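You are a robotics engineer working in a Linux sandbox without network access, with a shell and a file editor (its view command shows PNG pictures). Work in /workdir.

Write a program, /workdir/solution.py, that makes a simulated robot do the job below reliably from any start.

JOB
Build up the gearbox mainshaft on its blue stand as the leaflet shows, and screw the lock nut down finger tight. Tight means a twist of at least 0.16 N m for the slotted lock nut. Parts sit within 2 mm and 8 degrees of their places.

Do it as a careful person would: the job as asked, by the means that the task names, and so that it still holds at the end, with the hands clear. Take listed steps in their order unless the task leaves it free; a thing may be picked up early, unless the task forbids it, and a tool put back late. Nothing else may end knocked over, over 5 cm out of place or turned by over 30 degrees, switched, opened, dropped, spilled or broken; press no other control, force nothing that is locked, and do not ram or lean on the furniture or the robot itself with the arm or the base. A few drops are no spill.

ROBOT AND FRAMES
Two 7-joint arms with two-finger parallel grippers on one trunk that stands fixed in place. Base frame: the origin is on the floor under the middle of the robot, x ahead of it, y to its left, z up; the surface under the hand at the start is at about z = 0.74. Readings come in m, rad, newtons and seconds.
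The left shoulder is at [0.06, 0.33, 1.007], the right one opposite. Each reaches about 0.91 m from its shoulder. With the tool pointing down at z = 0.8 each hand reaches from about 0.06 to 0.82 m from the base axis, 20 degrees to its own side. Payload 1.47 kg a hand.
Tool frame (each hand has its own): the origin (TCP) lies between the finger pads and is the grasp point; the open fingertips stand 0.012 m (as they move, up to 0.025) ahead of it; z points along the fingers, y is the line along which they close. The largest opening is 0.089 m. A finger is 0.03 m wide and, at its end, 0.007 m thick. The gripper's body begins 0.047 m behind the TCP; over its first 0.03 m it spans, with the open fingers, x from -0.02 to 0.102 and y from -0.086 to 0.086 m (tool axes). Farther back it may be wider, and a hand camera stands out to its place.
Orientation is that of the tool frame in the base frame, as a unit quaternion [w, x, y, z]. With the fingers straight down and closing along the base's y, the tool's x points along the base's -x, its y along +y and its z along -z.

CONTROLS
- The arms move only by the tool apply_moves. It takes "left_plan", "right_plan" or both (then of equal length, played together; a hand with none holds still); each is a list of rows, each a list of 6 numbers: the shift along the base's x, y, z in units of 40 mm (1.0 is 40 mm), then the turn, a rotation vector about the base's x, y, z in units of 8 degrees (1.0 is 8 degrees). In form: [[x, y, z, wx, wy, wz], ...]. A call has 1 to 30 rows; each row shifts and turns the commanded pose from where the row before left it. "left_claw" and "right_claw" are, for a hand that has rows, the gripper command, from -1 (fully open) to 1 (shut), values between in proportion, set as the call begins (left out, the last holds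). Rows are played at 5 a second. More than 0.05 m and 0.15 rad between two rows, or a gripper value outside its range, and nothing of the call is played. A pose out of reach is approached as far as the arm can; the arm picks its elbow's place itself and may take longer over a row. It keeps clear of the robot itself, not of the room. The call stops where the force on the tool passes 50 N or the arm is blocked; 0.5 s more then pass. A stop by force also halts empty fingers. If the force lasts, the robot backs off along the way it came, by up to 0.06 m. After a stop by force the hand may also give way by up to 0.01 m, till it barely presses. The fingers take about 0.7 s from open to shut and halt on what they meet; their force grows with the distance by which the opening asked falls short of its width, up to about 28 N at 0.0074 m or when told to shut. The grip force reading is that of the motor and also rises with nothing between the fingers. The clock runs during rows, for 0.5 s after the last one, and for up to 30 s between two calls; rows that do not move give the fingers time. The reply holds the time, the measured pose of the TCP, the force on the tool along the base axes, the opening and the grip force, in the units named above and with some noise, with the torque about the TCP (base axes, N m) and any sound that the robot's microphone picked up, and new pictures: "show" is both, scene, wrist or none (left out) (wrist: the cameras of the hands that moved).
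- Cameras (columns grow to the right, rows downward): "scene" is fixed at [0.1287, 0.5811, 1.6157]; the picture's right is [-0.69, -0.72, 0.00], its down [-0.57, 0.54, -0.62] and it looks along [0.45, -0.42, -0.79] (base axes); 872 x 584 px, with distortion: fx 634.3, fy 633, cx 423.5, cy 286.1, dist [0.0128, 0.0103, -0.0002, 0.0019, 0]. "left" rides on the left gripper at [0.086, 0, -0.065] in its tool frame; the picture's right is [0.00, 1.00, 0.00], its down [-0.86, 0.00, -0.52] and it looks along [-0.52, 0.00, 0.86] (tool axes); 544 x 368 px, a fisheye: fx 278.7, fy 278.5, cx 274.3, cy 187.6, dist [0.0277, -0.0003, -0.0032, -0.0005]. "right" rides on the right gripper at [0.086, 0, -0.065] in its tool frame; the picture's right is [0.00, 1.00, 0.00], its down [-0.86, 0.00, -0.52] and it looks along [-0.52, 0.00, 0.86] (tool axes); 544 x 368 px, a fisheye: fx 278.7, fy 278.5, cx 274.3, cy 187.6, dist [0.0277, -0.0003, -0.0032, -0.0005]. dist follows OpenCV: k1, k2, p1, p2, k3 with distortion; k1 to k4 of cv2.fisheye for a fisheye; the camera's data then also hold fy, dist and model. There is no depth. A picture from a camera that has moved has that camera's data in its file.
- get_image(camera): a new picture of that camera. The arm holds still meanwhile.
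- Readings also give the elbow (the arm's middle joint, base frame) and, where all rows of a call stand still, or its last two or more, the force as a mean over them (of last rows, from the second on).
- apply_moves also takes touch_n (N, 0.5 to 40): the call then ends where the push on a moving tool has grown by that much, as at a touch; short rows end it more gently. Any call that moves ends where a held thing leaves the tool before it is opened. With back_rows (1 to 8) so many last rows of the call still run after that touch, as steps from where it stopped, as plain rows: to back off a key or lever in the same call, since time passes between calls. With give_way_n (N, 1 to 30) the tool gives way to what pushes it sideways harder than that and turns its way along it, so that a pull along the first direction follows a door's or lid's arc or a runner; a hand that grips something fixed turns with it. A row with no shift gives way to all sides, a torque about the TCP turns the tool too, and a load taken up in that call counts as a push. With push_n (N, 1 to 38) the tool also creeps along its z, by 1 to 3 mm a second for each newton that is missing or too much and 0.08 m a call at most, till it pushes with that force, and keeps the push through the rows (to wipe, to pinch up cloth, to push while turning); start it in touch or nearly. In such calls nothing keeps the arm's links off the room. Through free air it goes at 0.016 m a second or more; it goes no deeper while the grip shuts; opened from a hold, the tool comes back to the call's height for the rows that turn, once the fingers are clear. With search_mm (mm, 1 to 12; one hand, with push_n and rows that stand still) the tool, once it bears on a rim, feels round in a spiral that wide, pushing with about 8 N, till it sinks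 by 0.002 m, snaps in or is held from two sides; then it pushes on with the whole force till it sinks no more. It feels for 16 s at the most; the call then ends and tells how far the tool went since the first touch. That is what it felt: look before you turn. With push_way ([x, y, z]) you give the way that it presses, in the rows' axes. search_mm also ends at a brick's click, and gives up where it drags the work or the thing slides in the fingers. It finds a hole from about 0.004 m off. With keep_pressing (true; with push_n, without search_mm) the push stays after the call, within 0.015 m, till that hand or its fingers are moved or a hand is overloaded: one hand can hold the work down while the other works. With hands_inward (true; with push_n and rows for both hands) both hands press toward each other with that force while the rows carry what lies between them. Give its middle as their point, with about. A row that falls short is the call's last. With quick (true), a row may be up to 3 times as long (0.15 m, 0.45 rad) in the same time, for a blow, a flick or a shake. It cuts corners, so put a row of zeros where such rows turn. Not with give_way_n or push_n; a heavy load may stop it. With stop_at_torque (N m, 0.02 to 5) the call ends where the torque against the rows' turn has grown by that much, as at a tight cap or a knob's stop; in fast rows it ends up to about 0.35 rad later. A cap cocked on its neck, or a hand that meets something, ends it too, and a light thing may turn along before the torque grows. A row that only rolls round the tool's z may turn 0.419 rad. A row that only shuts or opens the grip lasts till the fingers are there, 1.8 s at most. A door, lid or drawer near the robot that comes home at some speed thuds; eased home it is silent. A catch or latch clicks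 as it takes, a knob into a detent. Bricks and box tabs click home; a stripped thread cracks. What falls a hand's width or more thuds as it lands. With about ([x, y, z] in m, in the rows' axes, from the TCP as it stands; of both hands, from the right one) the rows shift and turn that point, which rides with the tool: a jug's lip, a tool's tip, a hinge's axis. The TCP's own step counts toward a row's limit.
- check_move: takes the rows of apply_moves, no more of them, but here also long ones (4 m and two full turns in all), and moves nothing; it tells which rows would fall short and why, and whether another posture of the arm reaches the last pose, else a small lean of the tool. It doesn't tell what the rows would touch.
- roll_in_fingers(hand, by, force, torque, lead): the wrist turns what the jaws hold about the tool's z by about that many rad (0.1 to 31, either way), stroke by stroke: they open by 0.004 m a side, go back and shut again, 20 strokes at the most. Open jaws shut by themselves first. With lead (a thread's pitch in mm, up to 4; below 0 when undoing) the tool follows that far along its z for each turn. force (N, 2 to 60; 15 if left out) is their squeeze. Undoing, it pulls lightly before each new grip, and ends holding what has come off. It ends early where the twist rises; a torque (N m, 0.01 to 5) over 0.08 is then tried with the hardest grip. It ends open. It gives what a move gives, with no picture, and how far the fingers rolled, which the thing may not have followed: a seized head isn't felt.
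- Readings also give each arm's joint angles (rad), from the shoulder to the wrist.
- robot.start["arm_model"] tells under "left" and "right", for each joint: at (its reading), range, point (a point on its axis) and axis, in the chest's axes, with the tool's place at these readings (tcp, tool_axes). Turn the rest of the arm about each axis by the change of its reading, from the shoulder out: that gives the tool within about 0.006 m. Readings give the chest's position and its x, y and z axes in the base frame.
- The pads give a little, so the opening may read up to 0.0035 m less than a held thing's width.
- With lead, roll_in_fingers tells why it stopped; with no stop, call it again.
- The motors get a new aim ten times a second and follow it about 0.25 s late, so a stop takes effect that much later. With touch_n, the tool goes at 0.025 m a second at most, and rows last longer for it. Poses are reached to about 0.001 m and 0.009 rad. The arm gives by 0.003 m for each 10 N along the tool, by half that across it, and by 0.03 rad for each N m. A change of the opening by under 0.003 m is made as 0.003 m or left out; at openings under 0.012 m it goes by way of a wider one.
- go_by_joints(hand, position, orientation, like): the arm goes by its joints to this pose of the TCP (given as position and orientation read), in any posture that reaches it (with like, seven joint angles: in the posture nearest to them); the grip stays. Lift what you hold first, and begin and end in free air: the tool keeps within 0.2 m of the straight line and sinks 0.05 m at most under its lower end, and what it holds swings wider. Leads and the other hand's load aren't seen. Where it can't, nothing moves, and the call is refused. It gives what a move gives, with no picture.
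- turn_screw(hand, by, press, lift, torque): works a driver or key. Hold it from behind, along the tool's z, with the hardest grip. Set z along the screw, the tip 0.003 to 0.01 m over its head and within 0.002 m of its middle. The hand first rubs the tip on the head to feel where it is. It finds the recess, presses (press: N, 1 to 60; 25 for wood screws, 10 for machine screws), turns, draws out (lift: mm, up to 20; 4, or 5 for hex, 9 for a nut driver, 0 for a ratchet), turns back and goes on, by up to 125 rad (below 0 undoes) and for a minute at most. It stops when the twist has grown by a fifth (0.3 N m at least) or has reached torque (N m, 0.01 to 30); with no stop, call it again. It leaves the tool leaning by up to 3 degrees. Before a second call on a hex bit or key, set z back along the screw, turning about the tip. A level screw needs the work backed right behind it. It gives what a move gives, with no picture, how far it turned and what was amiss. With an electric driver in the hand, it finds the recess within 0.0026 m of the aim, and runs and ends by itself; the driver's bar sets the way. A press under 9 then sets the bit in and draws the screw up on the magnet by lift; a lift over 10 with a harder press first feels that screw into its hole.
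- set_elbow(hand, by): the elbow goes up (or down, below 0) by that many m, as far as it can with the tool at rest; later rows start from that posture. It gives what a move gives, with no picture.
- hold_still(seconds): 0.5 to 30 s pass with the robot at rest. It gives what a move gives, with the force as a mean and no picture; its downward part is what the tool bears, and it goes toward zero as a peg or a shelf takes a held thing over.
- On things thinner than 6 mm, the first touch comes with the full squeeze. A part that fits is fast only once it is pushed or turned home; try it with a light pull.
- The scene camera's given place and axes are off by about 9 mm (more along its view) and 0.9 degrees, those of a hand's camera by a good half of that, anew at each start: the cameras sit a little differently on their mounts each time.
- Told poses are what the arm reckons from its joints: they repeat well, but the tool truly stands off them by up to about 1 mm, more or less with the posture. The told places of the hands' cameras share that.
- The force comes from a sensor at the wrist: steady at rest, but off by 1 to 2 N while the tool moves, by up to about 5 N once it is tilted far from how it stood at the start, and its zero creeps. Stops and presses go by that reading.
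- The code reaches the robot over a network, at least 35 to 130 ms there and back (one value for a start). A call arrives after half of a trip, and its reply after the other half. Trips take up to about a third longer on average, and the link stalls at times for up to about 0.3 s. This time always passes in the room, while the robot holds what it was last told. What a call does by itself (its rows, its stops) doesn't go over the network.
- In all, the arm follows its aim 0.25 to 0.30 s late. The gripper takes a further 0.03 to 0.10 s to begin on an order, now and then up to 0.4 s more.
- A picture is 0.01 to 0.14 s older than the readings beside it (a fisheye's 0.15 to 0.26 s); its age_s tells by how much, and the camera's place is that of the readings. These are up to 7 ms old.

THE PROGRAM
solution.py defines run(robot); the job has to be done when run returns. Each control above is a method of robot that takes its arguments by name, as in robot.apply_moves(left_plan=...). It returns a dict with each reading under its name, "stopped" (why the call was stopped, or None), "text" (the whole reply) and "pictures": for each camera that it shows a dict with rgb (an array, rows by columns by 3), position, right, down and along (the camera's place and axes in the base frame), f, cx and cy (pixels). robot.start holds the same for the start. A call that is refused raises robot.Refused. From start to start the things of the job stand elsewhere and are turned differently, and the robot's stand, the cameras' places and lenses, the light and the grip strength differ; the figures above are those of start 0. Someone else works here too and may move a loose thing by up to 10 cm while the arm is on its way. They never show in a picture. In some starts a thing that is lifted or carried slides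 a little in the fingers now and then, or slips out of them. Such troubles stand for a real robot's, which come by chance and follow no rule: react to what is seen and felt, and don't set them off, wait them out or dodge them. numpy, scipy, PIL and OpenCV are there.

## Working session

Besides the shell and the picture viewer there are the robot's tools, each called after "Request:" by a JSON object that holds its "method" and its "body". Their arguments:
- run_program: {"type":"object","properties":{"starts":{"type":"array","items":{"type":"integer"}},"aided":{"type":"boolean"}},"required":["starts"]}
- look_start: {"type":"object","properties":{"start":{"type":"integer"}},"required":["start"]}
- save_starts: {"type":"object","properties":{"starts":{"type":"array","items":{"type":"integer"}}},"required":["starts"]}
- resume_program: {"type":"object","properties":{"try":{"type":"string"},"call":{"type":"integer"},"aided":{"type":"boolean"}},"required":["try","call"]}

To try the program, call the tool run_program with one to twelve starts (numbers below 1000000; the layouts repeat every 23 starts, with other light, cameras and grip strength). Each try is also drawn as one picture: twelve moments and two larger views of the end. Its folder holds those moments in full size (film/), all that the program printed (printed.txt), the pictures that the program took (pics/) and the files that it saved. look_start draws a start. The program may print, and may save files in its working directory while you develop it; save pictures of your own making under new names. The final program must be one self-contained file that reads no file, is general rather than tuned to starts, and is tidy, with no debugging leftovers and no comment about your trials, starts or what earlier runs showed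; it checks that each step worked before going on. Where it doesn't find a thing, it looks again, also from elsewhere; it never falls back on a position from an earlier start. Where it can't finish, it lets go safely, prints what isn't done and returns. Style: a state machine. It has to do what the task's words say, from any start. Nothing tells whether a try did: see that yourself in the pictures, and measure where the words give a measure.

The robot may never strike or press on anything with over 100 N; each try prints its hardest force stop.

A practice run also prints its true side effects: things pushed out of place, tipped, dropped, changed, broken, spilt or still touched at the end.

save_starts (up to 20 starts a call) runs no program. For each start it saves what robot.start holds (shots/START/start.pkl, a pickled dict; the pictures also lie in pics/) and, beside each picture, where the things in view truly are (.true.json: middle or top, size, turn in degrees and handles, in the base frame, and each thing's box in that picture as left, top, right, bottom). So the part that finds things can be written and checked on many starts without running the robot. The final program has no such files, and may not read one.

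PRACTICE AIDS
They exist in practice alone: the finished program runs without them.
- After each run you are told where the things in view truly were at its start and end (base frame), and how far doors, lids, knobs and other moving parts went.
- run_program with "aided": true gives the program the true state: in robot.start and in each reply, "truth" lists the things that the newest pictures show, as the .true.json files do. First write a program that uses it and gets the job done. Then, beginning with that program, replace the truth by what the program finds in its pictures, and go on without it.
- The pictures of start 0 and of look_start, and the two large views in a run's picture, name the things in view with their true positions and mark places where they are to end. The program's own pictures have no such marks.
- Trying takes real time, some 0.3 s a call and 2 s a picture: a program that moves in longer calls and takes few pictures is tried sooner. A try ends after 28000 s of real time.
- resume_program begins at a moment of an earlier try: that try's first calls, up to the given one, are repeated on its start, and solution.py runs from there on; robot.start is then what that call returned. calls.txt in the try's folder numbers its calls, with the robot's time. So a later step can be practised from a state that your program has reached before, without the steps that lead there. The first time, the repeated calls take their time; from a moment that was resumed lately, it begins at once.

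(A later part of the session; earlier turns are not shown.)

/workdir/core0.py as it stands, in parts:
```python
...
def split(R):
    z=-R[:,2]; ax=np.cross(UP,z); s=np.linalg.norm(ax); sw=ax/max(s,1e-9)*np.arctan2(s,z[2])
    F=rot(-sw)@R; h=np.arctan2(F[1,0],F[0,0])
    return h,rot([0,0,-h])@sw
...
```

```bash
cd /workdir && cat > solution.py <<'E'
def run(robot):
    s = robot.start
    print(s["stopped"], s["t"], s["left_position"], s["left_contact_force"], s["left_width"], "STOPS" if "stops so far" in s["text"] else "")
E
python3 - <<'E'
L=[l.split() for l in open('runs/047_start334/calls.txt')]
t=0;out=[]
for l in L:
    d=float(l[1])-t;t=float(l[1]);out.append(f"{l[0]}{'P' if l[3]=='get_image' else l[3][0]}{d:.1f}" if l[3][0] in 'a' else 'P' if l[3]=='get_image' else '' if l[3][0]=='h' else '>')
print(' '.join(o for o in out[:520] if o))
E
```

```text
> > > 4a0.8 > > > > > P > P > P > > P > > P > > P > > P > > P > P > > > > P > P > P > P > > P > 61a1.0 62a0.8 63a0.8 64a0.8 P 67a0.8 P 70a0.9 P 73a0.9 74a0.8 P 77a0.9 78a1.5 79a1.2 80a6.6 81a1.2 82a0.8 83a1.0 84a0.9 85a1.8 86a1.2 > > P > P 94a1.3 > > P 99a1.1 > 101a1.0 102a2.0 103a1.5 104a2.0 > > > > > 110a1.2 P 113a0.9 114a7.0 115a0.9 116a1.0 117a1.0 118a1.2 119a1.7 120a1.1 121a1.8 122a1.4 > > P > P 130a1.7 > P 134a1.3 > 136a1.0 137a1.9 138a1.0 139a2.0 > > > > > 145a1.2 P 148a0.8 149a2.8 150a3.2 151a1.5 152a1.0 153a1.8 154a1.4 155a0.8 156a1.4 157a1.4 158a1.6 159a0.7 160a1.0 161a2.5 162a1.1 163a1.6 164a1.2 > P > P 171a1.4 > P 175a1.3 > 177a0.9 178a1.8 179a1.6 180a1.9 > > > > 185a1.2 P 188a0.9 189a5.8 190a1.0 191a1.4 192a1.5 193a0.8 194a0.8 195a1.2 196a2.4 197a1.1 198a1.6 199a1.2 > > P > > P 208a1.3 > > P 213a1.1 > 215a0.9 216a2.0 217a1.5 218a2.2 > > > > > > > 226a1.2 P 229a0.9 230a5.6 231a1.0 232a0.9 233a1.4 234a0.8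 235a1.0 236a1.7 237a0.8 238a1.6 239a0.8 240a1.2 > P > P 247a1.4 > P 251a1.2 > 253a1.0 254a0.8 255a1.8 256a1.5 257a2.0 > > > > 262a1.1 P 265a0.9 266a0.8 267a0.8 268a0.8 269a4.0 270a2.1 271a1.1 272a1.8 273a1.7 274a1.8 275a0.8 276a1.4 277a1.3 278a2.8 279a1.2 280a2.1 281a1.0 282a1.6 283a1.2 > P > P 290a1.5 > P 294a1.3 > 296a1.2 297a2.0 298a1.7 299a2.0 > > > > > 305a1.1 P 308a1.0 309a5.3 310a1.4 311a0.8 312a1.1 313a1.2 314a1.4 315a1.0 316a2.1 317a1.1 318a1.6 319a1.1 > > > P > > P 329a1.3 > > > P 335a1.0 > 337a1.0 338a2.0 339a1.5 340a2.0 > > > > > > > > 349a1.1 P 352a0.9 353a4.4 354a1.4 355a1.0 356a0.8 357a1.4 358a0.9 359a2.1 360a0.8 361a1.4 362a0.8 363a1.2 > > > P > P 372a1.9 > P 376a1.5 > 378a1.0 379a2.0 380a1.2 381a1.9 > > > > > 387a1.2 P 390a0.9 391a0.8 392a4.6 393a1.0 394a1.1 395a2.2 396a1.8 397a2.1 398a1.2 399a1.4 400a1.4 > P > P 407a1.4 > > P 412a1.4 > 414a0.9 415a0.8 416a0.8 417a0.8 418a1.8 419a1.7 420a2.0 > > > > > 426a1.2 P 429a0.9 430a4.8 431a0.9 432a1.2 433a1.4 434a0.8 435a1.2 436a2.2 437a1.1 438a1.4 439a1.2 > P > P 446a2.5 > P 450a1.5 > 452a1.0 453a2.0 454a1.5 455a2.0 > > > > 460a2.0 P 463a0.9 464a4.0 465a1.0 466a1.2 467a1.5 468a0.8 469a1.2 470a2.1 471a1.1 472a1.2 473a1.4 > P > P 480a1.7 > P 484a1.2 > 486a1.0 487a1.8 488a1.7 489a2.4 490a1.0 491a1.2 > > > > > P > P > P > > P > > P > > P > > P
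```

Request:
{"method": "resume_program", "body": {"try": "047_start334", "call": 270}}

```text
start 334: the program ran to its end; ended at 368 s after 0 calls; force stops 1, the hardest at 50 N; side effects: ms hub is still touched; picture: runs/050_start334/film.png
truly, at the start (base frame, m): bronze thrust washer middle [0.665, -0.023, 0.759], turned -87.0 degrees; large needle bearing middle [0.609, -0.087, 0.758], turned -117.0 degrees; large gear middle [0.762, 0.446, 0.761], turned 97.0 degrees; brass synchro ring middle [0.744, 0.071, 0.761], turned -87.0 degrees; splined hub middle [0.65, 0.31, 0.753], turned 26.0 degrees; grooved sleeve middle [0.724, 0.585, 0.75], turned -55.0 degrees; brass synchro ring middle [0.748, -0.019, 0.761], turned -87.0 degrees; small needle bearing middle [0.462, 0.2, 0.752], turned -125.0 degrees; medium gear middle [0.497, 0.545, 0.753], turned -47.0 degrees; black spacer middle [0.526, 0.261, 0.747], turned -104.0 degrees; small gear middle [0.567, 0.352, 0.757], turned 101.0 degrees; ball bearing middle [0.744, 0.201, 0.746], turned 115.0 degrees; steel washer middle [0.53, -0.029, 0.759], turned -87.0 degrees; slotted lock nut middle [0.452, 0.311, 0.746], turned 27.0 degrees
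truly, at the end (base frame, m): bronze thrust washer middle [0.64, 0.227, 0.785], turned -124.0 degrees; large needle bearing middle [0.64, 0.227, 0.8], turned -114.0 degrees; large gear middle [0.64, 0.227, 0.8], turned 66.0 degrees; brass synchro ring middle [0.639, 0.227, 0.81], turned 121.0 degrees; splined hub middle [0.64, 0.227, 0.837], turned 19.0 degrees; grooved sleeve middle [0.724, 0.585, 0.75], turned -55.0 degrees; brass synchro ring middle [0.748, -0.019, 0.761], turned -87.0 degrees; small needle bearing middle [0.462, 0.2, 0.752], turned -125.0 degrees; medium gear middle [0.497, 0.545, 0.753], turned -47.0 degrees; black spacer middle [0.526, 0.261, 0.747], turned -104.0 degrees; small gear middle [0.567, 0.352, 0.757], turned 101.0 degrees; ball bearing middle [0.744, 0.201, 0.746], turned 115.0 degrees; steel washer middle [0.53, -0.029, 0.759], turned -87.0 degrees; slotted lock nut middle [0.452, 0.311, 0.746], turned 27.0 degrees; parts board middle [0.638, 0.424, 0.751], turned -89.0 degrees; parts board middle [0.637, 0.021, 0.751], turned -87.0 degrees
stopped in row 8 (left hand): the force on the tool changed by as much as was asked; the commanded pose now lies on the row's line, as far along as the tool got 368.4 [0.6412, 0.2355, 0.8586] [-0.8, 0.1, 0.1] 0.0498 STOPS
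```

Request:
{"method": "resume_program", "body": {"try": "047_start334", "call": 269}}

```text
start 334: the program ran to its end; ended at 366 s after 0 calls; force stops 1, the hardest at 50 N; side effects: ms hub is still touched; picture: runs/051_start334/film.png
truly, at the start (base frame, m): bronze thrust washer middle [0.665, -0.023, 0.759], turned -87.0 degrees; large needle bearing middle [0.609, -0.087, 0.758], turned -117.0 degrees; large gear middle [0.762, 0.446, 0.761], turned 97.0 degrees; brass synchro ring middle [0.744, 0.071, 0.761], turned -87.0 degrees; splined hub middle [0.65, 0.31, 0.753], turned 26.0 degrees; grooved sleeve middle [0.724, 0.585, 0.75], turned -55.0 degrees; brass synchro ring middle [0.748, -0.019, 0.761], turned -87.0 degrees; small needle bearing middle [0.462, 0.2, 0.752], turned -125.0 degrees; medium gear middle [0.497, 0.545, 0.753], turned -47.0 degrees; black spacer middle [0.526, 0.261, 0.747], turned -104.0 degrees; small gear middle [0.567, 0.352, 0.757], turned 101.0 degrees; ball bearing middle [0.744, 0.201, 0.746], turned 115.0 degrees; steel washer middle [0.53, -0.029, 0.759], turned -87.0 degrees; slotted lock nut middle [0.452, 0.311, 0.746], turned 27.0 degrees
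truly, at the end (base frame, m): bronze thrust washer middle [0.64, 0.227, 0.785], turned -124.0 degrees; large needle bearing middle [0.64, 0.227, 0.8], turned -114.0 degrees; large gear middle [0.64, 0.227, 0.8], turned 66.0 degrees; brass synchro ring middle [0.639, 0.227, 0.81], turned 121.0 degrees; splined hub middle [0.64, 0.227, 0.864], turned 19.0 degrees; grooved sleeve middle [0.724, 0.585, 0.75], turned -55.0 degrees; brass synchro ring middle [0.748, -0.019, 0.761], turned -87.0 degrees; small needle bearing middle [0.462, 0.2, 0.752], turned -125.0 degrees; medium gear middle [0.497, 0.545, 0.753], turned -47.0 degrees; black spacer middle [0.526, 0.261, 0.747], turned -104.0 degrees; small gear middle [0.567, 0.352, 0.757], turned 101.0 degrees; ball bearing middle [0.744, 0.201, 0.746], turned 115.0 degrees; steel washer middle [0.53, -0.029, 0.759], turned -87.0 degrees; slotted lock nut middle [0.452, 0.311, 0.746], turned 27.0 degrees; parts board middle [0.638, 0.424, 0.751], turned -89.0 degrees; parts board middle [0.637, 0.021, 0.751], turned -87.0 degrees
stopped in row 17 (left hand): the force on the tool changed by as much as was asked; the commanded pose now lies on the row's line, as far along as the tool got 366.3 [0.6412, 0.2355, 0.8853] [0.0, 0.1, -1.7] 0.0498 STOPS
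```

Request:
{"method": "resume_program", "body": {"try": "047_start334", "call": 150}}

```text
start 334: the program ran to its end; ended at 213 s after 0 calls; force stops 1, the hardest at 50 N; side effects: ms needles l is still touched; picture: runs/052_start334/film.png
truly, at the start (base frame, m): bronze thrust washer middle [0.665, -0.023, 0.759], turned -87.0 degrees; large needle bearing middle [0.609, -0.087, 0.758], turned -117.0 degrees; large gear middle [0.762, 0.446, 0.761], turned 97.0 degrees; brass synchro ring middle [0.744, 0.071, 0.761], turned -87.0 degrees; splined hub middle [0.65, 0.31, 0.753], turned 26.0 degrees; grooved sleeve middle [0.724, 0.585, 0.75], turned -55.0 degrees; brass synchro ring middle [0.748, -0.019, 0.761], turned -87.0 degrees; small needle bearing middle [0.462, 0.2, 0.752], turned -125.0 degrees; medium gear middle [0.497, 0.545, 0.753], turned -47.0 degrees; black spacer middle [0.526, 0.261, 0.747], turned -104.0 degrees; small gear middle [0.567, 0.352, 0.757], turned 101.0 degrees; ball bearing middle [0.744, 0.201, 0.746], turned 115.0 degrees; steel washer middle [0.53, -0.029, 0.759], turned -87.0 degrees; slotted lock nut middle [0.452, 0.311, 0.746], turned 27.0 degrees
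truly, at the end (base frame, m): bronze thrust washer middle [0.64, 0.227, 0.785], turned -124.0 degrees; large needle bearing middle [0.64, 0.227, 0.843], turned -129.0 degrees; large gear middle [0.762, 0.446, 0.761], turned 97.0 degrees; brass synchro ring middle [0.744, 0.071, 0.761], turned -87.0 degrees; splined hub middle [0.65, 0.31, 0.753], turned 26.0 degrees; grooved sleeve middle [0.724, 0.585, 0.75], turned -55.0 degrees; brass synchro ring middle [0.748, -0.019, 0.761], turned -87.0 degrees; small needle bearing middle [0.462, 0.2, 0.752], turned -125.0 degrees; medium gear middle [0.497, 0.545, 0.753], turned -47.0 degrees; black spacer middle [0.526, 0.261, 0.747], turned -104.0 degrees; small gear middle [0.567, 0.352, 0.757], turned 101.0 degrees; ball bearing middle [0.744, 0.201, 0.746], turned 115.0 degrees; steel washer middle [0.53, -0.029, 0.759], turned -87.0 degrees; slotted lock nut middle [0.452, 0.311, 0.746], turned 27.0 degrees; parts board middle [0.638, 0.424, 0.751], turned -89.0 degrees; parts board middle [0.638, 0.021, 0.751], turned -87.0 degrees
stopped in row 13 (left hand): the force on the tool changed by as much as was asked; the commanded pose now lies on the row's line, as far along as the tool got 212.9 [0.6418, 0.237, 0.8621] [-0.8, -0.2, -0.2] 0.0315 STOPS
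```

Request:
{"method": "resume_program", "body": {"try": "047_start334", "call": 86}}

```text
start 334: the program ran to its end; ended at 129 s after 0 calls; force stops 0; side effects: none; picture: runs/053_start334/film.png
truly, at the start (base frame, m): bronze thrust washer middle [0.665, -0.023, 0.759], turned -87.0 degrees; large needle bearing middle [0.609, -0.087, 0.758], turned -117.0 degrees; large gear middle [0.762, 0.446, 0.761], turned 97.0 degrees; brass synchro ring middle [0.744, 0.071, 0.761], turned -87.0 degrees; splined hub middle [0.65, 0.31, 0.753], turned 26.0 degrees; grooved sleeve middle [0.724, 0.585, 0.75], turned -55.0 degrees; brass synchro ring middle [0.748, -0.019, 0.761], turned -87.0 degrees; small needle bearing middle [0.462, 0.2, 0.752], turned -125.0 degrees; medium gear middle [0.497, 0.545, 0.753], turned -47.0 degrees; black spacer middle [0.526, 0.261, 0.747], turned -104.0 degrees; small gear middle [0.567, 0.352, 0.757], turned 101.0 degrees; ball bearing middle [0.744, 0.201, 0.746], turned 115.0 degrees; steel washer middle [0.53, -0.029, 0.759], turned -87.0 degrees; slotted lock nut middle [0.452, 0.311, 0.746], turned 27.0 degrees
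truly, at the end (base frame, m): bronze thrust washer middle [0.665, -0.023, 0.759], turned -87.0 degrees; large needle bearing middle [0.609, -0.087, 0.758], turned -117.0 degrees; large gear middle [0.762, 0.446, 0.761], turned 97.0 degrees; brass synchro ring middle [0.744, 0.071, 0.761], turned -87.0 degrees; splined hub middle [0.65, 0.31, 0.753], turned 26.0 degrees; grooved sleeve middle [0.724, 0.585, 0.75], turned -55.0 degrees; brass synchro ring middle [0.748, -0.019, 0.761], turned -87.0 degrees; small needle bearing middle [0.462, 0.2, 0.752], turned -125.0 degrees; medium gear middle [0.497, 0.545, 0.753], turned -47.0 degrees; black spacer middle [0.526, 0.261, 0.747], turned -104.0 degrees; small gear middle [0.567, 0.352, 0.757], turned 101.0 degrees; ball bearing middle [0.744, 0.201, 0.746], turned 115.0 degrees; steel washer middle [0.53, -0.029, 0.759], turned -87.0 degrees; slotted lock nut middle [0.452, 0.311, 0.746], turned 27.0 degrees; parts board middle [0.638, 0.424, 0.751], turned -89.0 degrees; parts board middle [0.638, 0.021, 0.751], turned -87.0 degrees
None 128.8 [0.6417, 0.2435, 0.9754] [-0.6, -0.1, 0.5] 0.0889
```

Request:
{"method": "resume_program", "body": {"try": "047_start334", "call": 138}}

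```text
start 334: the program ran to its end; ended at 196 s after 0 calls; force stops 0; side effects: ms needles l is still touched; picture: runs/054_start334/film.png
truly, at the start (base frame, m): bronze thrust washer middle [0.665, -0.023, 0.759], turned -87.0 degrees; large needle bearing middle [0.609, -0.087, 0.758], turned -117.0 degrees; large gear middle [0.762, 0.446, 0.761], turned 97.0 degrees; brass synchro ring middle [0.744, 0.071, 0.761], turned -87.0 degrees; splined hub middle [0.65, 0.31, 0.753], turned 26.0 degrees; grooved sleeve middle [0.724, 0.585, 0.75], turned -55.0 degrees; brass synchro ring middle [0.748, -0.019, 0.761], turned -87.0 degrees; small needle bearing middle [0.462, 0.2, 0.752], turned -125.0 degrees; medium gear middle [0.497, 0.545, 0.753], turned -47.0 degrees; black spacer middle [0.526, 0.261, 0.747], turned -104.0 degrees; small gear middle [0.567, 0.352, 0.757], turned 101.0 degrees; ball bearing middle [0.744, 0.201, 0.746], turned 115.0 degrees; steel washer middle [0.53, -0.029, 0.759], turned -87.0 degrees; slotted lock nut middle [0.452, 0.311, 0.746], turned 27.0 degrees
truly, at the end (base frame, m): bronze thrust washer middle [0.64, 0.227, 0.785], turned -124.0 degrees; large needle bearing middle [0.61, -0.087, 0.758], turned -117.0 degrees; large gear middle [0.762, 0.446, 0.761], turned 97.0 degrees; brass synchro ring middle [0.744, 0.071, 0.761], turned -87.0 degrees; splined hub middle [0.65, 0.31, 0.753], turned 26.0 degrees; grooved sleeve middle [0.724, 0.585, 0.75], turned -55.0 degrees; brass synchro ring middle [0.748, -0.019, 0.761], turned -87.0 degrees; small needle bearing middle [0.462, 0.2, 0.752], turned -125.0 degrees; medium gear middle [0.497, 0.545, 0.753], turned -47.0 degrees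; black spacer middle [0.526, 0.261, 0.747], turned -104.0 degrees; small gear middle [0.567, 0.352, 0.757], turned 101.0 degrees; ball bearing middle [0.744, 0.201, 0.746], turned 115.0 degrees; steel washer middle [0.53, -0.029, 0.759], turned -87.0 degrees; slotted lock nut middle [0.452, 0.311, 0.746], turned 27.0 degrees; parts board middle [0.638, 0.021, 0.751], turned -87.0 degrees; yellow hose plug middle [0.656, -0.267, 0.747], turned -90.0 degrees
None 196.2 [0.609, -0.0845, 0.7764] [-0.1, -0.2, 0.1] 0.0315
```

Request:
{"method": "resume_program", "body": {"try": "047_start334", "call": 149}}

```text
start 334: the program ran to its end; ended at 212 s after 0 calls; force stops 0; side effects: ms needles l is still touched; picture: runs/055_start334/film.png
truly, at the start (base frame, m): bronze thrust washer middle [0.665, -0.023, 0.759], turned -87.0 degrees; large needle bearing middle [0.609, -0.087, 0.758], turned -117.0 degrees; large gear middle [0.762, 0.446, 0.761], turned 97.0 degrees; brass synchro ring middle [0.744, 0.071, 0.761], turned -87.0 degrees; splined hub middle [0.65, 0.31, 0.753], turned 26.0 degrees; grooved sleeve middle [0.724, 0.585, 0.75], turned -55.0 degrees; brass synchro ring middle [0.748, -0.019, 0.761], turned -87.0 degrees; small needle bearing middle [0.462, 0.2, 0.752], turned -125.0 degrees; medium gear middle [0.497, 0.545, 0.753], turned -47.0 degrees; black spacer middle [0.526, 0.261, 0.747], turned -104.0 degrees; small gear middle [0.567, 0.352, 0.757], turned 101.0 degrees; ball bearing middle [0.744, 0.201, 0.746], turned 115.0 degrees; steel washer middle [0.53, -0.029, 0.759], turned -87.0 degrees; slotted lock nut middle [0.452, 0.311, 0.746], turned 27.0 degrees
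truly, at the end (base frame, m): bronze thrust washer middle [0.64, 0.227, 0.785], turned -124.0 degrees; large needle bearing middle [0.64, 0.226, 0.832], turned -129.0 degrees; large gear middle [0.762, 0.446, 0.761], turned 97.0 degrees; brass synchro ring middle [0.744, 0.071, 0.761], turned -87.0 degrees; splined hub middle [0.65, 0.31, 0.753], turned 26.0 degrees; grooved sleeve middle [0.724, 0.585, 0.75], turned -55.0 degrees; brass synchro ring middle [0.748, -0.019, 0.761], turned -87.0 degrees; small needle bearing middle [0.462, 0.2, 0.752], turned -125.0 degrees; medium gear middle [0.497, 0.545, 0.753], turned -47.0 degrees; black spacer middle [0.526, 0.261, 0.747], turned -104.0 degrees; small gear middle [0.567, 0.352, 0.757], turned 101.0 degrees; ball bearing middle [0.744, 0.201, 0.746], turned 115.0 degrees; steel washer middle [0.53, -0.029, 0.759], turned -87.0 degrees; slotted lock nut middle [0.452, 0.311, 0.746], turned 27.0 degrees; parts board middle [0.638, 0.424, 0.751], turned -89.0 degrees; parts board middle [0.638, 0.021, 0.751], turned -87.0 degrees
stopped in row 25 (left hand): the force on the tool changed by as much as was asked; the commanded pose now lies on the row's line, as far along as the tool got 212.4 [0.6414, 0.2375, 0.8502] [0.3, 0.0, 0.1] 0.0319
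```

```bash
cd /workdir && cp built_047.py solution.py && cat src/e_view.py src/f_fit.py
```

```text
def to_tones(rgb):
    """Brightness, blueness and greenness, all on a log scale."""
    red, green, blue = np.log(rgb + np.float32(12)).transpose(2, 0, 1)
    return np.dstack([(red + green + blue) / 3, blue - red, green - (red + blue) / 2])


class View:
    """One picture of a hand camera. `mount` corrects the told place (3) and axes (3) of the camera."""

    def __init__(self, picture, mount, width):
        self.rgb = np.ascontiguousarray(picture["rgb"])
        self.told_p = np.array(picture["position"], float)
        self.told_R = rot(rotvec(np.array([picture["right"], picture["down"], picture["along"]]).T))
        self.focal = np.array([picture["f"], picture["fy"]])
        self.middle = np.array([picture["cx"], picture["cy"]])
        self.bend = np.array([*picture["dist"][3::-1], 1.0])
        self.width = width
        tones = to_tones(self.rgb[::4, ::4]).reshape(-1, 3)
        self.wood = np.median(tones[tones[:, 1] < np.percentile(tones[:, 1], 12) + 0.17], 0)
        self.remount(mount)

    def remount(self, mount):
        self.p, self.R = self.told_p + self.told_R @ mount[:3], self.told_R @ rot(mount[3:])
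        rows, columns = np.indices(self.rgb.shape[:2])
        free = (np.hypot(columns - self.middle[0], rows - self.middle[1]) < 1.06 * self.focal[0]).astype(np.uint8)
        for finger in finger_points(self.width):
            outline = self.pixel((finger - LENS) @ LENS_AXES @ self.told_R.T + self.told_p)
            cv2.fillConvexPoly(free, cv2.convexHull(outline.astype(np.int32)), 0)
        self.free = cv2.erode(free, np.ones((7, 7), np.uint8), borderValue=0)

    def tones(self, points):
        """Tones at a grid of points, less those of the wooden bench, and whether the picture shows the points."""
        pixels = self.pixel(points).astype(np.float32)
        return np.dstack([to_tones(cv2.remap(self.rgb, pixels, None, cv2.INTER_CUBIC)) - self.wood,
                          cv2.remap(self.free, pixels, None, cv2.INTER_NEAREST)])

    def shows(self, place, radius=0.02):
        return self.tones(place + radius * circle(6)[None])[..., 3].all()

    def pixel(self, points):
        local = (points - self.p) @ self.R
        aside = np.hypot(local[..., 0], local[..., 1]) + 1e-12
        angle = np.arctan2(aside, local[..., 2])
        bent = angle * np.polyval(self.bend, angle ** 2)
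        return local[..., :2] * (bent / aside)[..., None] * self.focal + self.middle

    def ray(self, pixels):
        """Directions, in camera axes, in which these pixels look."""
        flat = (pixels - self.middle) / self.focal
        angle = bent = np.linalg.norm(flat, axis=-1, keepdims=True)
        for _ in range(8):
            angle = bent / np.polyval(self.bend, angle ** 2)
        return np.concatenate([unit(flat) * np.sin(angle), np.cos(angle)], -1)

    def keypoints(self):
        """Rays to the keypoints, and their looks. They are sought strip by strip, which needs little memory."""
        grey = cv2.resize(cv2.cvtColor(self.rgb, cv2.COLOR_RGB2GRAY), None, fx=2, fy=2, interpolation=cv2.INTER_CUBIC)
        free = cv2.resize(self.free, None, fx=2, fy=2)
        finder = cv2.SIFT_create(700, contrastThreshold=0.01, enable_precise_upscale=True)
        pixels, looks = [], []
        for left in range(0, grey.shape[1], 224):
            strip = np.s_[:, max(left - 48, 0):left + 272]
            columns = np.arange(grey.shape[1])[strip[1]]
            points, found = finder.detectAndCompute(grey[strip], free[strip] * (columns // 224 == left // 224))
            pixels += [(point.pt[0] + columns[0], point.pt[1]) for point in points]
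            looks += list(found) if points else []
        return self.ray(np.array(pixels) / 2 - 0.25), np.sqrt(looks / np.sum(looks, 1, keepdims=True))


def nearest(views, place, room):
    """The views that show a place with nothing in the way, the closest first."""
    views = [view for view in views if view.shows(place) and room.sight(place, unit(view.p - place)) > 0]
    return sorted(views, key=lambda view: np.linalg.norm(view.p - place))


def calibrate(views):
    """The mount that makes rays to the same keypoint meet."""
    features = [view.keypoints() for view in views]
    matches = []
    for i in range(len(views)):
        for j in range(i + 1, len(views)):
            likeness = features[i][1] @ features[j][1].T
            rows, best = np.arange(len(likeness)), likeness.argmax(1)
            second, first = np.sqrt(np.maximum(1 - np.partition(likeness, -2, 1)[:, -2:], 0)).T
            good = (first < 0.8 * second) & (likeness.argmax(0)[best] == rows)
            matches += [(i, j, *features[i][0][k], *features[j][0][best[k]]) for k in rows[good]]
    matches = np.array(matches)
    one, other = matches[:, :2].astype(int).T

    def meet(mount):
        R = np.array([view.told_R @ rot(mount[3:]) for view in views])
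        p = np.array([view.told_p + view.told_R @ mount[:3] for view in views])
        a, b = np.einsum("nij,nj->ni", R[one], matches[:, 2:5]), np.einsum("nij,nj->ni", R[other], matches[:, 5:])
        base, normal = p[other] - p[one], np.cross(a, b)
        sine = np.linalg.norm(normal, axis=1)
        s, t = ((np.cross(base, ray) * normal).sum(1) / sine ** 2 for ray in (b, a))
        miss = (base * normal).sum(1) / sine / np.hypot(s, t) * views[0].focal[0]
        return miss, p[one] + a * s[:, None], (np.minimum(s, t) > 0.1) & (sine > 0.1)

    mount = np.zeros(6)
    for gate, scale in ((25, 4), (6, 1), (2, 0.4), (1.2, 0.3)):
        miss, places, ahead = meet(mount)
        use = ahead & (abs(miss) < gate) & (abs(places[:, 2] - BENCH - 0.14) < 0.18) & (places[:, 0] < 1.1)
        if use.sum() < 60:
            raise Trouble("too few keypoints to calibrate the camera")
        mount = least_squares(lambda x: meet(x)[0][use], mount, loss="cauchy", f_scale=scale,
                              x_scale=[MM] * 3 + [0.003] * 3).x
    return mount
RUN = 4


@dataclass(eq=False)
class Kind:
    """A body of revolution. Sizes are given in mm and kept in m."""
    name: str
    diameter: float
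    bore: float
    height: float
    rims: tuple             # radii of the circles on the top face; the first two enclose a plain ring
    colour: tuple           # of that ring, as in View.tones
    skirts: tuple = ()      # radius and depth of lower circles that show on the near side
    teeth: float = 0.0      # how deep they are
    belt: tuple = None      # from and up to which height it has its full diameter
    splines: int = 0

    def __post_init__(self):
        self.belt = MM * np.array(self.belt or (0, self.height))
        self.diameter, self.bore, self.height = MM * self.diameter, MM * self.bore, MM * self.height
        self.rims, self.skirts = MM * np.array(self.rims), MM * np.array(self.skirts).reshape(-1, 2)
        self.thin, self.tube = self.height < 8 * MM, self.height > 0.7 * self.diameter
        self.edges, self.tangents, self.lengths = self.outline()
        toothed = np.hypot(*self.edges[:2]) > self.diameter / 2 - self.teeth * MM
        self.blur = np.float32(MM * (0.8 + 0.35 * self.teeth * toothed))

    def outline(self):
        """Short runs of edge points, for an eye on the side of +x and the top face at z = 0."""
        runs = []
        arcs = [(r, 0.8 * MM, 8, np.pi) for r in self.rims] + [(r, depth, 4, 1.35) for r, depth in self.skirts]
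        for radius, depth, count, half in arcs:
            turn = (np.arange(count * RUN) + 0.5) / (count * RUN) * 2 * half - half
            ring = np.stack([np.cos(turn), np.sin(turn), 0 * turn], 1)
            runs += [(points * radius - UP * depth, np.cross(UP, points), 2 * half * radius / count)
                     for points in ring.reshape(count, RUN, 3)]
        for side in (-1, 1) if len(self.skirts) == 1 else ():
            radius, depth = self.skirts[0]
            runs.append((np.linspace([0, side * radius, -0.1 * depth], [0, side * radius, -0.9 * depth], RUN),
                         np.tile(UP, (RUN, 1)), depth))
        edges, tangents, lengths = (np.array(column, np.float32) for column in zip(*runs))
        return edges.reshape(-1, 3).T, tangents.reshape(-1, 3).T, lengths


BRIGHT, GREY, BLACK = (0.1, 0.48, -0.06), (-0.25, 0.53, -0.07), (-0.7, 0.53, -0.07)
BRONZE, BRASS, RED = (0.0, -0.44, 0.03), (0.2, -0.15, 0.14), (-0.2, -0.28, -0.38)
THRUST_WASHER = Kind("bronze thrust washer", 48, 26, 3, (12.9, 23.8), BRONZE)
LARGE_NEEDLES = Kind("large needle bearing", 32, 25.5, 26, (12.8, 15.8), BRIGHT, [(15.6, 25.5)])
LARGE_GEAR = Kind("large gear", 65, 32, 26, (16, 20.9), BRIGHT, [(26, 6), (31, 9), (31.5, 25)], 4, belt=(0, 17))
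SYNCHRO_RING = Kind("brass synchro ring", 52, 43, 6, (20.7, 25.2), BRASS, teeth=2)
HUB = Kind("splined hub", 50, 25, 16, (12, 24), BLACK, [(24.3, 15.5)], 2, splines=6)
SLEEVE = Kind("grooved sleeve", 60, 52, 21, (26.1, 29.7), BRIGHT, [(29.7, 21)], splines=18)
SMALL_NEEDLES = Kind("small needle bearing", 28, 21.5, 24, (10.5, 13.7), RED, [(13.6, 24)])
MEDIUM_GEAR = Kind("medium gear", 59, 28, 24, (13.9, 27.7), GREY, [(28.5, 15)], 4, belt=(8, 24))
SPACER = Kind("black spacer", 34, 22, 15, (11, 16.8), BLACK, [(16.7, 15)])
SMALL_GEAR = Kind("small gear", 47, 21, 18, (9.8, 21.7), GREY, [(22.7, 17)], 4, splines=6)
BALL_BEARING = Kind("ball bearing", 40, 17, 12, (12, 16.8, 8.5, 19.7), BLACK)
STEEL_WASHER = Kind("steel washer", 32, 17, 2.5, (8.2, 15.8), BRIGHT)
LOCK_NUT = Kind("slotted lock nut", 32, 16, 12, (8.3, 15.6), BLACK, [(15.5, 12)])
SHAFT_TIP = Kind("shaft tip", 13.5, 12, 18, (2, 6.4), BRIGHT, [(7.5, 17)])

# Only the two gears with a cone look different when they are upside down.
UPSIDE_DOWN = {
    LARGE_GEAR: Kind("large gear", 65, 32, 26, (16, 30.7), GREY, [(31.5, 16)], 4, belt=(9, 26)),
    MEDIUM_GEAR: Kind("medium gear", 59, 28, 24, (14, 20.9), BRIGHT, [(26, 6), (28, 9), (28.5, 23)], 4, belt=(0, 16))}
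ONE_WAY_UP = [*UPSIDE_DOWN, *UPSIDE_DOWN.values(), LOCK_NUT]

# The leaflet's order, with the height of each seat over the bench.
STEPS = [(THRUST_WASHER, 0.044), (LARGE_NEEDLES, 0.047), (LARGE_GEAR, 0.047), (SYNCHRO_RING, 0.067), (HUB, 0.073),
         (SLEEVE, 0.0706), (SYNCHRO_RING, 0.089), (SMALL_NEEDLES, 0.089), (MEDIUM_GEAR, 0.089), (SPACER, 0.113),
         (SMALL_GEAR, 0.128), (BALL_BEARING, 0.146), (STEEL_WASHER, 0.158), (LOCK_NUT, 0.1605)]


def lowest(kind, middles, axes):
    """Height of the lowest point of a part."""
    upright = abs(axes[..., 2])
    aslant = np.sqrt(np.maximum(1 - upright ** 2, 0))
    rim = (kind.height / 2 - kind.belt[0]) * upright + kind.diameter / 2 * aslant
    return middles[..., 2] - np.maximum(rim, kind.height / 2 * upright + (kind.diameter / 2 - kind.belt[0]) * aslant)


def resting(kind, middles, axes):
    """Favours poses in which a part rests on the bench, on a board or, if it is thin, on a peg."""
    low = lowest(kind, middles, axes)
    return -((low - np.clip(low, BENCH - MM, PEG_SEAT if kind.thin else BOARD)) / 0.012) ** 2


@dataclass(eq=False)
class Part:
    kind: Kind
    middle: np.ndarray
    axis: np.ndarray
    score: float = 0.0

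    @property
    def foot(self):
        return self.middle - self.axis * self.kind.height / 2

    @property
    def tilt(self):
        return angle_between(self.axis, UP)

    @property
    def lying(self):
        return 60 * DEG < self.tilt < 120 * DEG

    @property
    def low(self):
        return lowest(self.kind, self.middle, self.axis)

    @property
    def lies_flat(self):
        """Whether it is too thin and too low for the fingertips to pass below it."""
        return self.kind.thin and self.low < BOARD + 4 * MM

    @property
    def gripped(self):
        """The width between the pads, of a part that is given in tool axes."""
        return self.kind.height if abs(self.axis[1]) > 0.7 else self.kind.diameter

    def repeats(self, other):
        return self.kind.name == other.kind.name and np.linalg.norm((self.middle - other.middle)[:2]) < 0.012

    def moved(self, p, R):
        return Part(self.kind, p + R @ self.middle, R @ self.axis, self.score)

    def laid_on(self, ground):
        return self.moved(UP * (ground - self.low), np.eye(3))

    def outline(self):
        ring = circle(12) @ tilt_to(self.axis).T * self.kind.diameter / 2
        return np.vstack([self.foot + ring, self.foot, 2 * self.middle - self.foot + ring])

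    def prism(self):
        radius = np.hypot(self.kind.diameter, self.kind.height * min(1, 2.5 * np.sin(self.tilt))) / 2
        return Prism(self.middle, 2 * self.middle[2] - self.low, radius)


def apart(a, b, half):
    """How much two tones differ: from 0 to 1, and 0.5 at a distance of `half`."""
    distance = np.sqrt(((a - b) ** 2) @ np.float32([1, 1.7, 3.8, 0]))
    return distance / (distance + np.float32(half))


class Crops:
    """Small undistorted pictures of one place, cut from several views, to fit parts to."""
    SIZE, SPAN = 192, 0.11

    def __init__(self, views, place):
        self.eyes, self.scale = np.array([view.p for view in views]), self.SIZE / self.SPAN
        ticks = (np.arange(self.SIZE) - self.SIZE / 2) / self.scale
        lenses, tiles = [], []
        for view in views:
            along = unit(place - view.p)
            right = unit(np.cross(view.R[:, 1], along))
            down = np.cross(along, right)
            tiles.append(view.tones(place + ticks[None, :, None] * right + ticks[:, None, None] * down))
            zoom = np.linalg.norm(place - view.p) * self.scale
            lenses.append([zoom * right + self.SIZE / 2 * along, zoom * down + self.SIZE / 2 * along, along])
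        self.lenses, self.sharp = np.array(lenses), np.vstack(tiles)
        self.soft = np.vstack([cv2.GaussianBlur(tile, (0, 0), 0.9 * MM * self.scale) for tile in tiles])

    def sample(self, pixels, soft):
        """Mean tones of each run of pixels, which are indexed by pose, view, coordinate and point."""
        poses, views = pixels.shape[:2]
        columns = pixels[:, :, 0].reshape(poses * views, -1)
        rows = np.clip(pixels[:, :, 1], 0, self.SIZE - 1) + self.SIZE * np.arange(views, dtype=np.float32)[:, None]
        tones = cv2.remap(self.soft if soft else self.sharp, columns, rows.reshape(columns.shape), cv2.INTER_LINEAR)
        runs = cv2.resize(tones, (tones.shape[1] // RUN, len(tones)), interpolation=cv2.INTER_AREA)
        return runs.reshape(poses, views, -1, 4)

    def edges(self, kind, middles, axes, soft=False):
        """Tones outside and inside each run of edge points, whether the run shows, and the tones of the face."""
        to_eye = self.eyes - middles[:, None]
        up = axes[:, None] * np.sign((to_eye * axes[:, None]).sum(-1, keepdims=True))
        aside = unit(np.cross(up, to_eye))
        frame = (self.lenses @ np.stack([np.cross(aside, up), aside, up], -1)).astype(np.float32)
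        origin = (self.lenses @ (up * kind.height / 2 - to_eye)[..., None]).astype(np.float32)
        points, tangents = frame @ kind.edges + origin, frame @ kind.tangents
        pixels = points[:, :, :2] / points[:, :, 2:]
        tangents = tangents[:, :, :2] - pixels * tangents[:, :, 2:]
        normals = np.stack([-tangents[:, :, 1], tangents[:, :, 0]], 2)
        normals *= (kind.blur + np.float32(0.6 * MM * soft)) * np.float32(self.scale) / np.sqrt(
            normals[:, :, :1] ** 2 + normals[:, :, 1:] ** 2 + np.float32(1e-6))
        outer, inner = self.sample(pixels + normals, soft), self.sample(pixels - normals, soft)
        face = self.sample((pixels[..., :8 * RUN] + pixels[..., 8 * RUN:16 * RUN]) / 2, soft)
        weight = (face[..., 3:] > 0.95) + np.float32(1e-4)
        face = (face * weight).sum(2, keepdims=True) / weight.sum(2, keepdims=True)
        return outer, inner, np.minimum(outer[..., 3], inner[..., 3]) > 0.95, face

    def match(self, kind, middles, axes, soft):
        """How well the outline of this kind lies on edges in the pictures, at each pose."""
        outer, inner, shown, face = self.edges(kind, middles, axes, soft)
        evidence = apart(outer, inner, 0.4) - np.float32(0.25)
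        plain = apart(outer[:, :, :16], face, 0.4) - apart(inner[:, :, :16], face, 0.4)
        evidence[..., :16] += plain * np.repeat(np.float32([-0.6, 0.6]), 8)
        strange = (((face[:, :, 0, :3] - kind.colour) / [0.5, 0.14, 0.06]) ** 2).sum(-1)
        return ((evidence * shown) @ kind.lengths / kind.lengths.sum() - 0.25 * strange / (strange + 8)).mean(1)

    def ribs(self, part):
        """How plainly the wall of a part shows stripes along its axis, as the rollers of a needle bearing do."""
        aside = unit(np.cross(part.axis, self.eyes - part.middle))[:, None, None]
        turn, along = np.meshgrid(np.linspace(-0.85, 0.85, 28), np.linspace(-0.34, 0.34, 4 * RUN), indexing="ij")
        wall = np.cos(turn)[..., None] * np.cross(aside, part.axis) + np.sin(turn)[..., None] * aside
        points = part.middle + wall * part.kind.diameter / 2 + along[..., None] * part.kind.height * part.axis
        pixels = self.lenses @ (points.reshape(len(aside), -1, 3) - self.eyes[:, None]).transpose(0, 2, 1)
        shade = self.sample(np.float32(pixels[None, :, :2] / pixels[None, :, 2:]), False)[..., 0].reshape(-1, 28, 4)
        stripes = shade[:, 4:] + shade[:, :-4] - 2 * shade[:, 2:-2]
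        even, uneven = stripes.mean(2).std(1), stripes.std(2).mean(1)
        return np.mean(even / (even + uneven + 0.1))

    def judge(self, part):
        """How surely the part is of its kind: whole rims, a plain face of the right colour, walls below it."""
        kind, count = part.kind, 8 * len(part.kind.rims)
        outer, inner, shown, face = (tones[0] for tones in self.edges(kind, part.middle[None], part.axis[None]))
        contrast = np.where(shown, apart(outer, inner, 0.15), 0.4)
        rims = np.sort(contrast[:, :count].reshape(len(shown), -1, 8))[..., :3].mean()
        walls = contrast[:, count:].mean() - 0.6 if len(kind.skirts) else 0
        rough = np.where(shown[:, :16], apart(np.hstack([outer[:, :8], inner[:, 8:16]]), face, 0.15), 0.5).mean()
        strange = (((np.median(face[:, 0, :3], 0) - kind.colour) / [0.4, 0.12, 0.05]) ** 2).sum()
        rollers = 1.3 * (self.ribs(part) - 0.3) if part.lying and kind.tube else 0
        return rims - 1.5 * max(0.3 - rims, 0) - rough + 0.6 * walls - 0.16 * np.log1p(strange) + rollers

    def fit(self, part, shift, tilt, prior=None, rounds=9):
        """The best pose near that of the part, about as far off as `shift` and `tilt`."""
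        across = tilt_to(part.axis)[:, :2].T

        def poses(trials):
            axes = unit(part.axis + trials[..., 3:] @ across)
            return part.middle + trials[..., :3] + (part.axis - axes) * part.kind.height / 2, axes

        def score(trials, soft):
            return self.match(part.kind, *poses(trials), soft) + (prior(part.kind, *poses(trials)) if prior else 0)

        value, best = maximise(score, [*np.broadcast_to(shift, 3), tilt, tilt], rounds)
        return Part(part.kind, *poses(best), value)

    def best_pose(self, kind, place, fallen):
        """The best fit for a part of this kind that stands, leans or, if it is a tube or has fallen, lies here."""
        guesses = [(BENCH + 0.005 + kind.height / 2, UP, 0.004, 0.17)]
        if kind.thin:
            guesses += [(PEG_SEAT + kind.height / 2, UP, (0.007, 0.007, 0.001), 0.01)]
        elif kind.tube or fallen:
            guesses += [(BENCH + 0.003 + kind.diameter / 2, axis, 0.004, 0.2) for axis in circle(8)[:4]]
        return max((self.fit(Part(kind, np.array([*place[:2], z]), axis), shift, tilt, resting)
                    for z, axis, shift, tilt in guesses), key=lambda part: part.score)

    def search(self, kind, place, fallen):
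        """The best fit near the place. The edge of its cone tells which way up a gear is."""
        found = self.best_pose(kind, place, fallen)
        if kind not in UPSIDE_DOWN:
            return found
        coned, flat = sorted((found, self.best_pose(UPSIDE_DOWN[kind], place, fallen)), key=lambda p: p.kind.rims[1])
        best = max(coned, flat, key=lambda part: part.score)
        outer, inner, shown, _ = self.edges(coned.kind, best.middle[None], best.axis[None])
        return coned if np.median(np.where(shown, apart(outer, inner, 0.15), 0.3)[..., 8:16]) > 0.3 else flat


def centred(view, part, reach):
    """The part, shifted in its own plane to where the edges of its top face are the most concentric."""
    kind, cell = part.kind, 0.25 * MM
    across, half = tilt_to(part.axis)[:, :2].T, int((kind.diameter / 2 + 4 * reach) / cell)
    cells = np.moveaxis(np.indices((2 * half + 1, 2 * half + 1)), 0, -1) - half
    face = view.tones(part.middle + part.axis * kind.height / 2 + cell * cells @ across)
    dx, dy = np.gradient(cv2.GaussianBlur(face[..., :3] * np.float32([1, 1.3, 2]), (0, 0), 1.2), axis=(0, 1))
    slopes = np.dstack([(dx * dx).sum(2), 2 * (dx * dy).sum(2), (dy * dy).sum(2), face[..., 3]])
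    c, s = np.float32(circle(96)[:, :2]).T
    radii = np.arange(kind.bore / 2 - MM, kind.diameter / 2 + 1.2 * MM, cell)[:, None]

    def score(trials, _):
        x, y = (np.float32(half + (trials[:, k, None, None] + radii * way) / cell).reshape(-1, len(way))
                for k, way in enumerate((c, s)))
        xx, xy, yy, shown = np.moveaxis(cv2.remap(slopes, y, x, cv2.INTER_LINEAR), -1, 0)
        edge = np.sqrt(np.maximum(xx * c * c + xy * c * s + yy * s * s, 0))
        rings = (edge / (edge + 0.05) * shown).sum(1) / (shown.sum(1) + 8)
        return (rings.reshape(len(trials), -1) ** 3).mean(1)

    return part.moved(maximise(score, [reach, reach], 7, 60)[1] @ across, np.eye(3))
```

```bash
cd /workdir && cat src/g_chart.py; sed -n 240,256p src/i_job.py
```

```text
# Where the pegs for the thin parts stand on the right-hand board, from its middle.
PEGS = np.array([(0.108, 0.045, 0), (0.108, -0.045, 0), (0.025, -0.045, 0), (-0.110, -0.045, 0)])


def mosaic(views, height):
    """The median tones of all views on a level plane, and how many views show each cell."""
    points = np.dstack([GRID, np.full(GRID.shape[:2], height)])
    layers = np.full((len(views), *points.shape), np.inf, np.float16)
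    for layer, view in zip(layers, views):
        tones = view.tones(points)
        shown = (tones[..., 3] > 0) & (np.linalg.norm(points - view.p, axis=-1) < 0.56)
        layer[shown] = tones[shown, :3]
    count = np.isfinite(layers[..., 0]).sum(0)
    layers.sort(0)
    middle = sum(np.take_along_axis(layers, (np.maximum(count - k, 0) // 2)[None, ..., None], 0)[0] for k in (0, 1))
    return np.where(count[..., None] > 0, middle.astype(np.float32) / 2, 0), count


def find_rectangle(chart, half, top, allowed):
    """The prism of about this size along whose outline the chart steps up the most."""
    along = np.linspace(-0.9, 0.9, 16)
    outline = np.vstack([np.stack([along * 0 + side, along][::order], 1) for side in (-1, 1) for order in (-1, 1)])
    normals = np.trunc(outline)

    def step(x, y, yaw, a, b, reach):
        ends = (outline * np.stack([a, b], 1)[:, None] + reach * np.array([-normals, normals])[:, None]) @ [1, 1j]
        ends = ends * np.exp(1j * yaw)[:, None] + (x + 1j * y)[:, None]
        inner, outer = look_up(chart, np.stack([ends.real, ends.imag], -1))
        return (inner - outer).mean(1)

    places = GRID[::5, ::5][(allowed & (ndimage.uniform_filter(chart, int(min(half) / CELL)) > 0.6))[::5, ::5]]
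    if not len(places):
        raise Trouble("the stand or a board is not in sight")
    trials = np.array([(x, y, yaw, *half) for x, y in places for yaw in np.arange(-90, 90, 10) * DEG])
    start = trials[np.argmax(np.hstack([step(*some.T, 0.014) for some in np.array_split(trials, 18)]))]
    change = maximise(lambda trials, soft: step(*(start + trials).T, 0.006 if soft else 0.002),
                      [0.005, 0.005, 0.06, 0.003, 0.003], 12)[1]
    x, y, yaw, a, b = start + change
    return Prism((x, y), top, half=(a, b), yaw=yaw)


def round_things(odd):
    """Places where something round stands out in a chart, and how clearly it does."""
    odd, (x, y) = np.float32(odd), np.mgrid[-22:23, -22:23] * CELL
    radius, sector = np.hypot(x, y), np.arctan2(y, x) // (np.pi / 3) % 6
    response = 0
    for inner, outer in (0.006, 0.016), (0.011, 0.024), (0.019, 0.028), (0.016, 0.031):
        body, around = (radius > inner) & (radius < outer), (radius > outer + 0.004) & (radius < outer + 0.011)
        sectors = np.sort([cv2.filter2D(odd, -1, body * (sector == k) / body.sum() * 6) for k in range(6)], 0)
        inside = 0.5 * sectors.mean(0) + 0.5 * sectors[:2].mean(0)
        response = np.maximum(response, inside - 0.6 * cv2.filter2D(odd, -1, around / around.sum()))
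    peaks = (response == ndimage.maximum_filter(response, 15)) & (response > 0.15)
    return sorted(zip(GRID[peaks], np.minimum(response[peaks], 0.7)), key=lambda site: -site[1])[:60]


def share_out(kinds, fits):
    """One fit for each of the kinds, no two in one place, so that all together score the most."""
    groups = []
    for part in sorted(fits, key=lambda part: -part.score):
        group = next((g for g in groups if np.linalg.norm((g[None].middle - part.middle)[:2]) < 0.026), None)
        if group is None:
            groups.append(group := {None: part})
        group.setdefault(part.kind.name, part)
    scores = np.array([[group[kind.name].score if kind.name in group else -9 for group in groups] for kind in kinds])
    return [groups[j][kinds[i].name] for i, j in zip(*linear_sum_assignment(-scores)) if scores[i, j] > -9]


def unlikeness(tones, others, brightness=0.8):
    return np.linalg.norm((tones - others) * np.stack(np.broadcast_arrays(brightness, 2.5, 5), -1), axis=-1)


class Bench:
    """The stand's plate, the boards, the wall, tall things, the parts and other small things."""

    def __init__(self, views):
        self.backdrop, count = mosaic(views, BOARD)     # infinite where a part has been taken away
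        x, y, blueness = GRID[..., 0], GRID[..., 1], self.backdrop[..., 1]
        blue = ndimage.grey_closing(np.clip(blueness / 0.25 - 2.4, 0, 1), 11)
        self.plate = find_rectangle(blue, (0.045, 0.052), BENCH + 0.013, (count > 1) & (x < 0.8))
        stand, pale = self.plate.beside(GRID), np.clip(blueness / 0.3 - 0.3, 0, 1)
        self.boards = [find_rectangle(pale, (0.15, 0.098), BOARD, (stand < 0.3) & (x < 0.75) & (side > 0.1))
                       for side in (y - self.plate.middle[1], self.plate.middle[1] - y)]
        self.pegs = (PEGS @ rot(UP * self.boards[1].yaw).T)[:, :2] + self.boards[1].middle

        foreign = (pale > 0.5) & (self.off_boards(GRID) > 0.006) & (stand > 0.006)
        foreign = ndimage.binary_opening(foreign | (count == 0) & ((y > 0.5) | (x > 0.7)), np.ones((5, 5)))
        labels, number = ndimage.label(foreign)
        large = ndimage.sum(foreign, labels, np.arange(number + 1)) * CELL ** 2 > 0.007
        tall = ndimage.binary_opening(large[labels], np.ones((9, 9)))
        self.tall = np.float32(CELL * (ndimage.distance_transform_edt(~tall) - ndimage.distance_transform_edt(tall)))
        beyond = (tall & (y > 0.55))[(x[:, 0] > 0.45) & (x[:, 0] < 0.75)]
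        self.wall = side_wall(np.median(y[0, beyond.argmax(1)]))

        self.parts, self.clutter, self.bare_pegs = [], [], []
        self.mistakes = []      # parts that were not found where a survey had put them

    def off_boards(self, places):
        return np.minimum(*(board.beside(places) for board in self.boards))

    def on_peg(self, place):
        return np.linalg.norm(self.pegs - place[:2], axis=1).min() < 0.012

    def note_taken(self, part):
        self.backdrop[part.prism().beside(GRID) < 0.004] = np.inf
        if self.on_peg(part.middle):
            self.bare_pegs.append(Prism(part.middle, BENCH + 0.024, part.kind.bore / 2 + 0.004))

    def find_parts(self, views, kinds, room):
        """Seeks these kinds where round things are, and the first of them above all where something has changed."""
        tones, boards, odd = mosaic(views, BOARD)[0], self.off_boards(GRID), 0
        white = np.median(tones[boards < -0.01], 0)
        for layer in tones, mosaic(views, BENCH + 0.023)[0]:
            share = np.where(abs(boards) < 0.012, np.clip(layer[..., 1] / white[1], 0, 1), boards < 0)
            odd = odd + np.clip(unlikeness(layer, share[..., None] * white, 0.8 + share) - 0.18, 0, 0.6)
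        x, y = GRID[..., 0], GRID[..., 1]
        clear = (self.tall > np.where(y > 0.6, 0.03, 0.008)) & (self.plate.beside(GRID) > 0.002) & (x < 0.92)
        things = [thing for thing in round_things(odd * clear * (x > 0.23)) if not self.on_peg(thing[0])]
        things += [(peg, 0.5) for peg in self.pegs]
        new = np.clip(2 * unlikeness(tones, self.backdrop) - 0.5, 0, odd) * (self.tall > 0) * (x > 0.23) * (x < 0.99)
        changes = round_things(np.sqrt(new) * (np.linalg.norm(GRID - self.plate.middle, axis=-1) > 0.035))
        self.parts = share_out(kinds, [*self.fits(views, room, things, dict.fromkeys(kinds), fallen=False),
                                       *self.fits(views, room, changes, kinds[:1], fallen=True)])
        self.clutter = [Prism(site, BENCH + 0.024, 0.013) for site, _ in things
                        if all(part.prism().beside(site) > 0.008 for part in self.parts)]

    def fits(self, views, room, sites, kinds, fallen):
        """Fits each of the kinds at each of the sites, and scores how likely it is to be there."""
        for site, clearness in sites:
            place = np.array([*site, BENCH + 0.02])
            near = nearest(views, place, room)
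            if len(near) < 2:
                continue
            crops = Crops(near[:5], place)
            for kind in kinds:
                part = crops.search(kind, site, fallen)
                part.score = crops.judge(part) + 0.3 * clearness - 0.3 * (0 if part.lying else min(part.tilt, 0.5))
                part.score += 0.2 + 0.15 * clearness if fallen else -0.25 * (part.kind is not kind)
                if self.on_peg(part.middle):
                    bare = any(peg.beside(part.middle) < 0 for peg in self.bare_pegs)
                    part.score += 0.25 if kind.thin and not bare else -0.25
                part.score -= 0.18 * sum(part.repeats(wrong) for wrong in self.mistakes)
                part.score -= 2 * max(np.linalg.norm(site - self.plate.middle) - 0.4, 0)
                yield part

    def ground(self, part):
        """The height of the ground under the part, and by how much a part that rests on it alone may seem to lean."""
        board, plate = self.off_boards(part.middle), self.plate.beside(part.middle)
        slack, edge = (25 if part.kind.thin else 10) * DEG, min(board, plate) - part.prism().radius
        if board < -3 * MM:
            return PEG_SEAT if self.on_peg(part.middle) else BOARD, slack
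        return BENCH, slack if edge > MM else 4.5 * DEG if edge > -4 * MM else 0.0
        hand.slide(hand.p + HOVER * UP)
        self.bench.note_taken(part)
        self.attempts += 1
        return self.survey

    def take(self, grasp):
        hand, self.grasp = self.hand, grasp
        self.hover(grasp)
        hand.settle(grasp.p + 0.03 * grasp.away, grasp.R)
        hand.slide(grasp.p - 2 * MM * UP * self.part.lies_flat, grasp.R, step=0.005, touch=5)
        if np.linalg.norm(hand.p - grasp.p) > 3.5 * MM:
            raise Trouble("the fingers met something on their way down")
        self.bench.note_taken(self.part)
        self.close_on(hand, Part(self.part.kind, self.part.middle, grasp.R @ grasp.held.axis))
        self.bench.parts.remove(self.part)
        hand.slide(hand.p + HOVER * grasp.away, step=0.008)
```

```bash
cd /workdir && cmp solution.py built.py && cmp solution.py runs/047_start334/solution.py && echo same
```

```text
same
```

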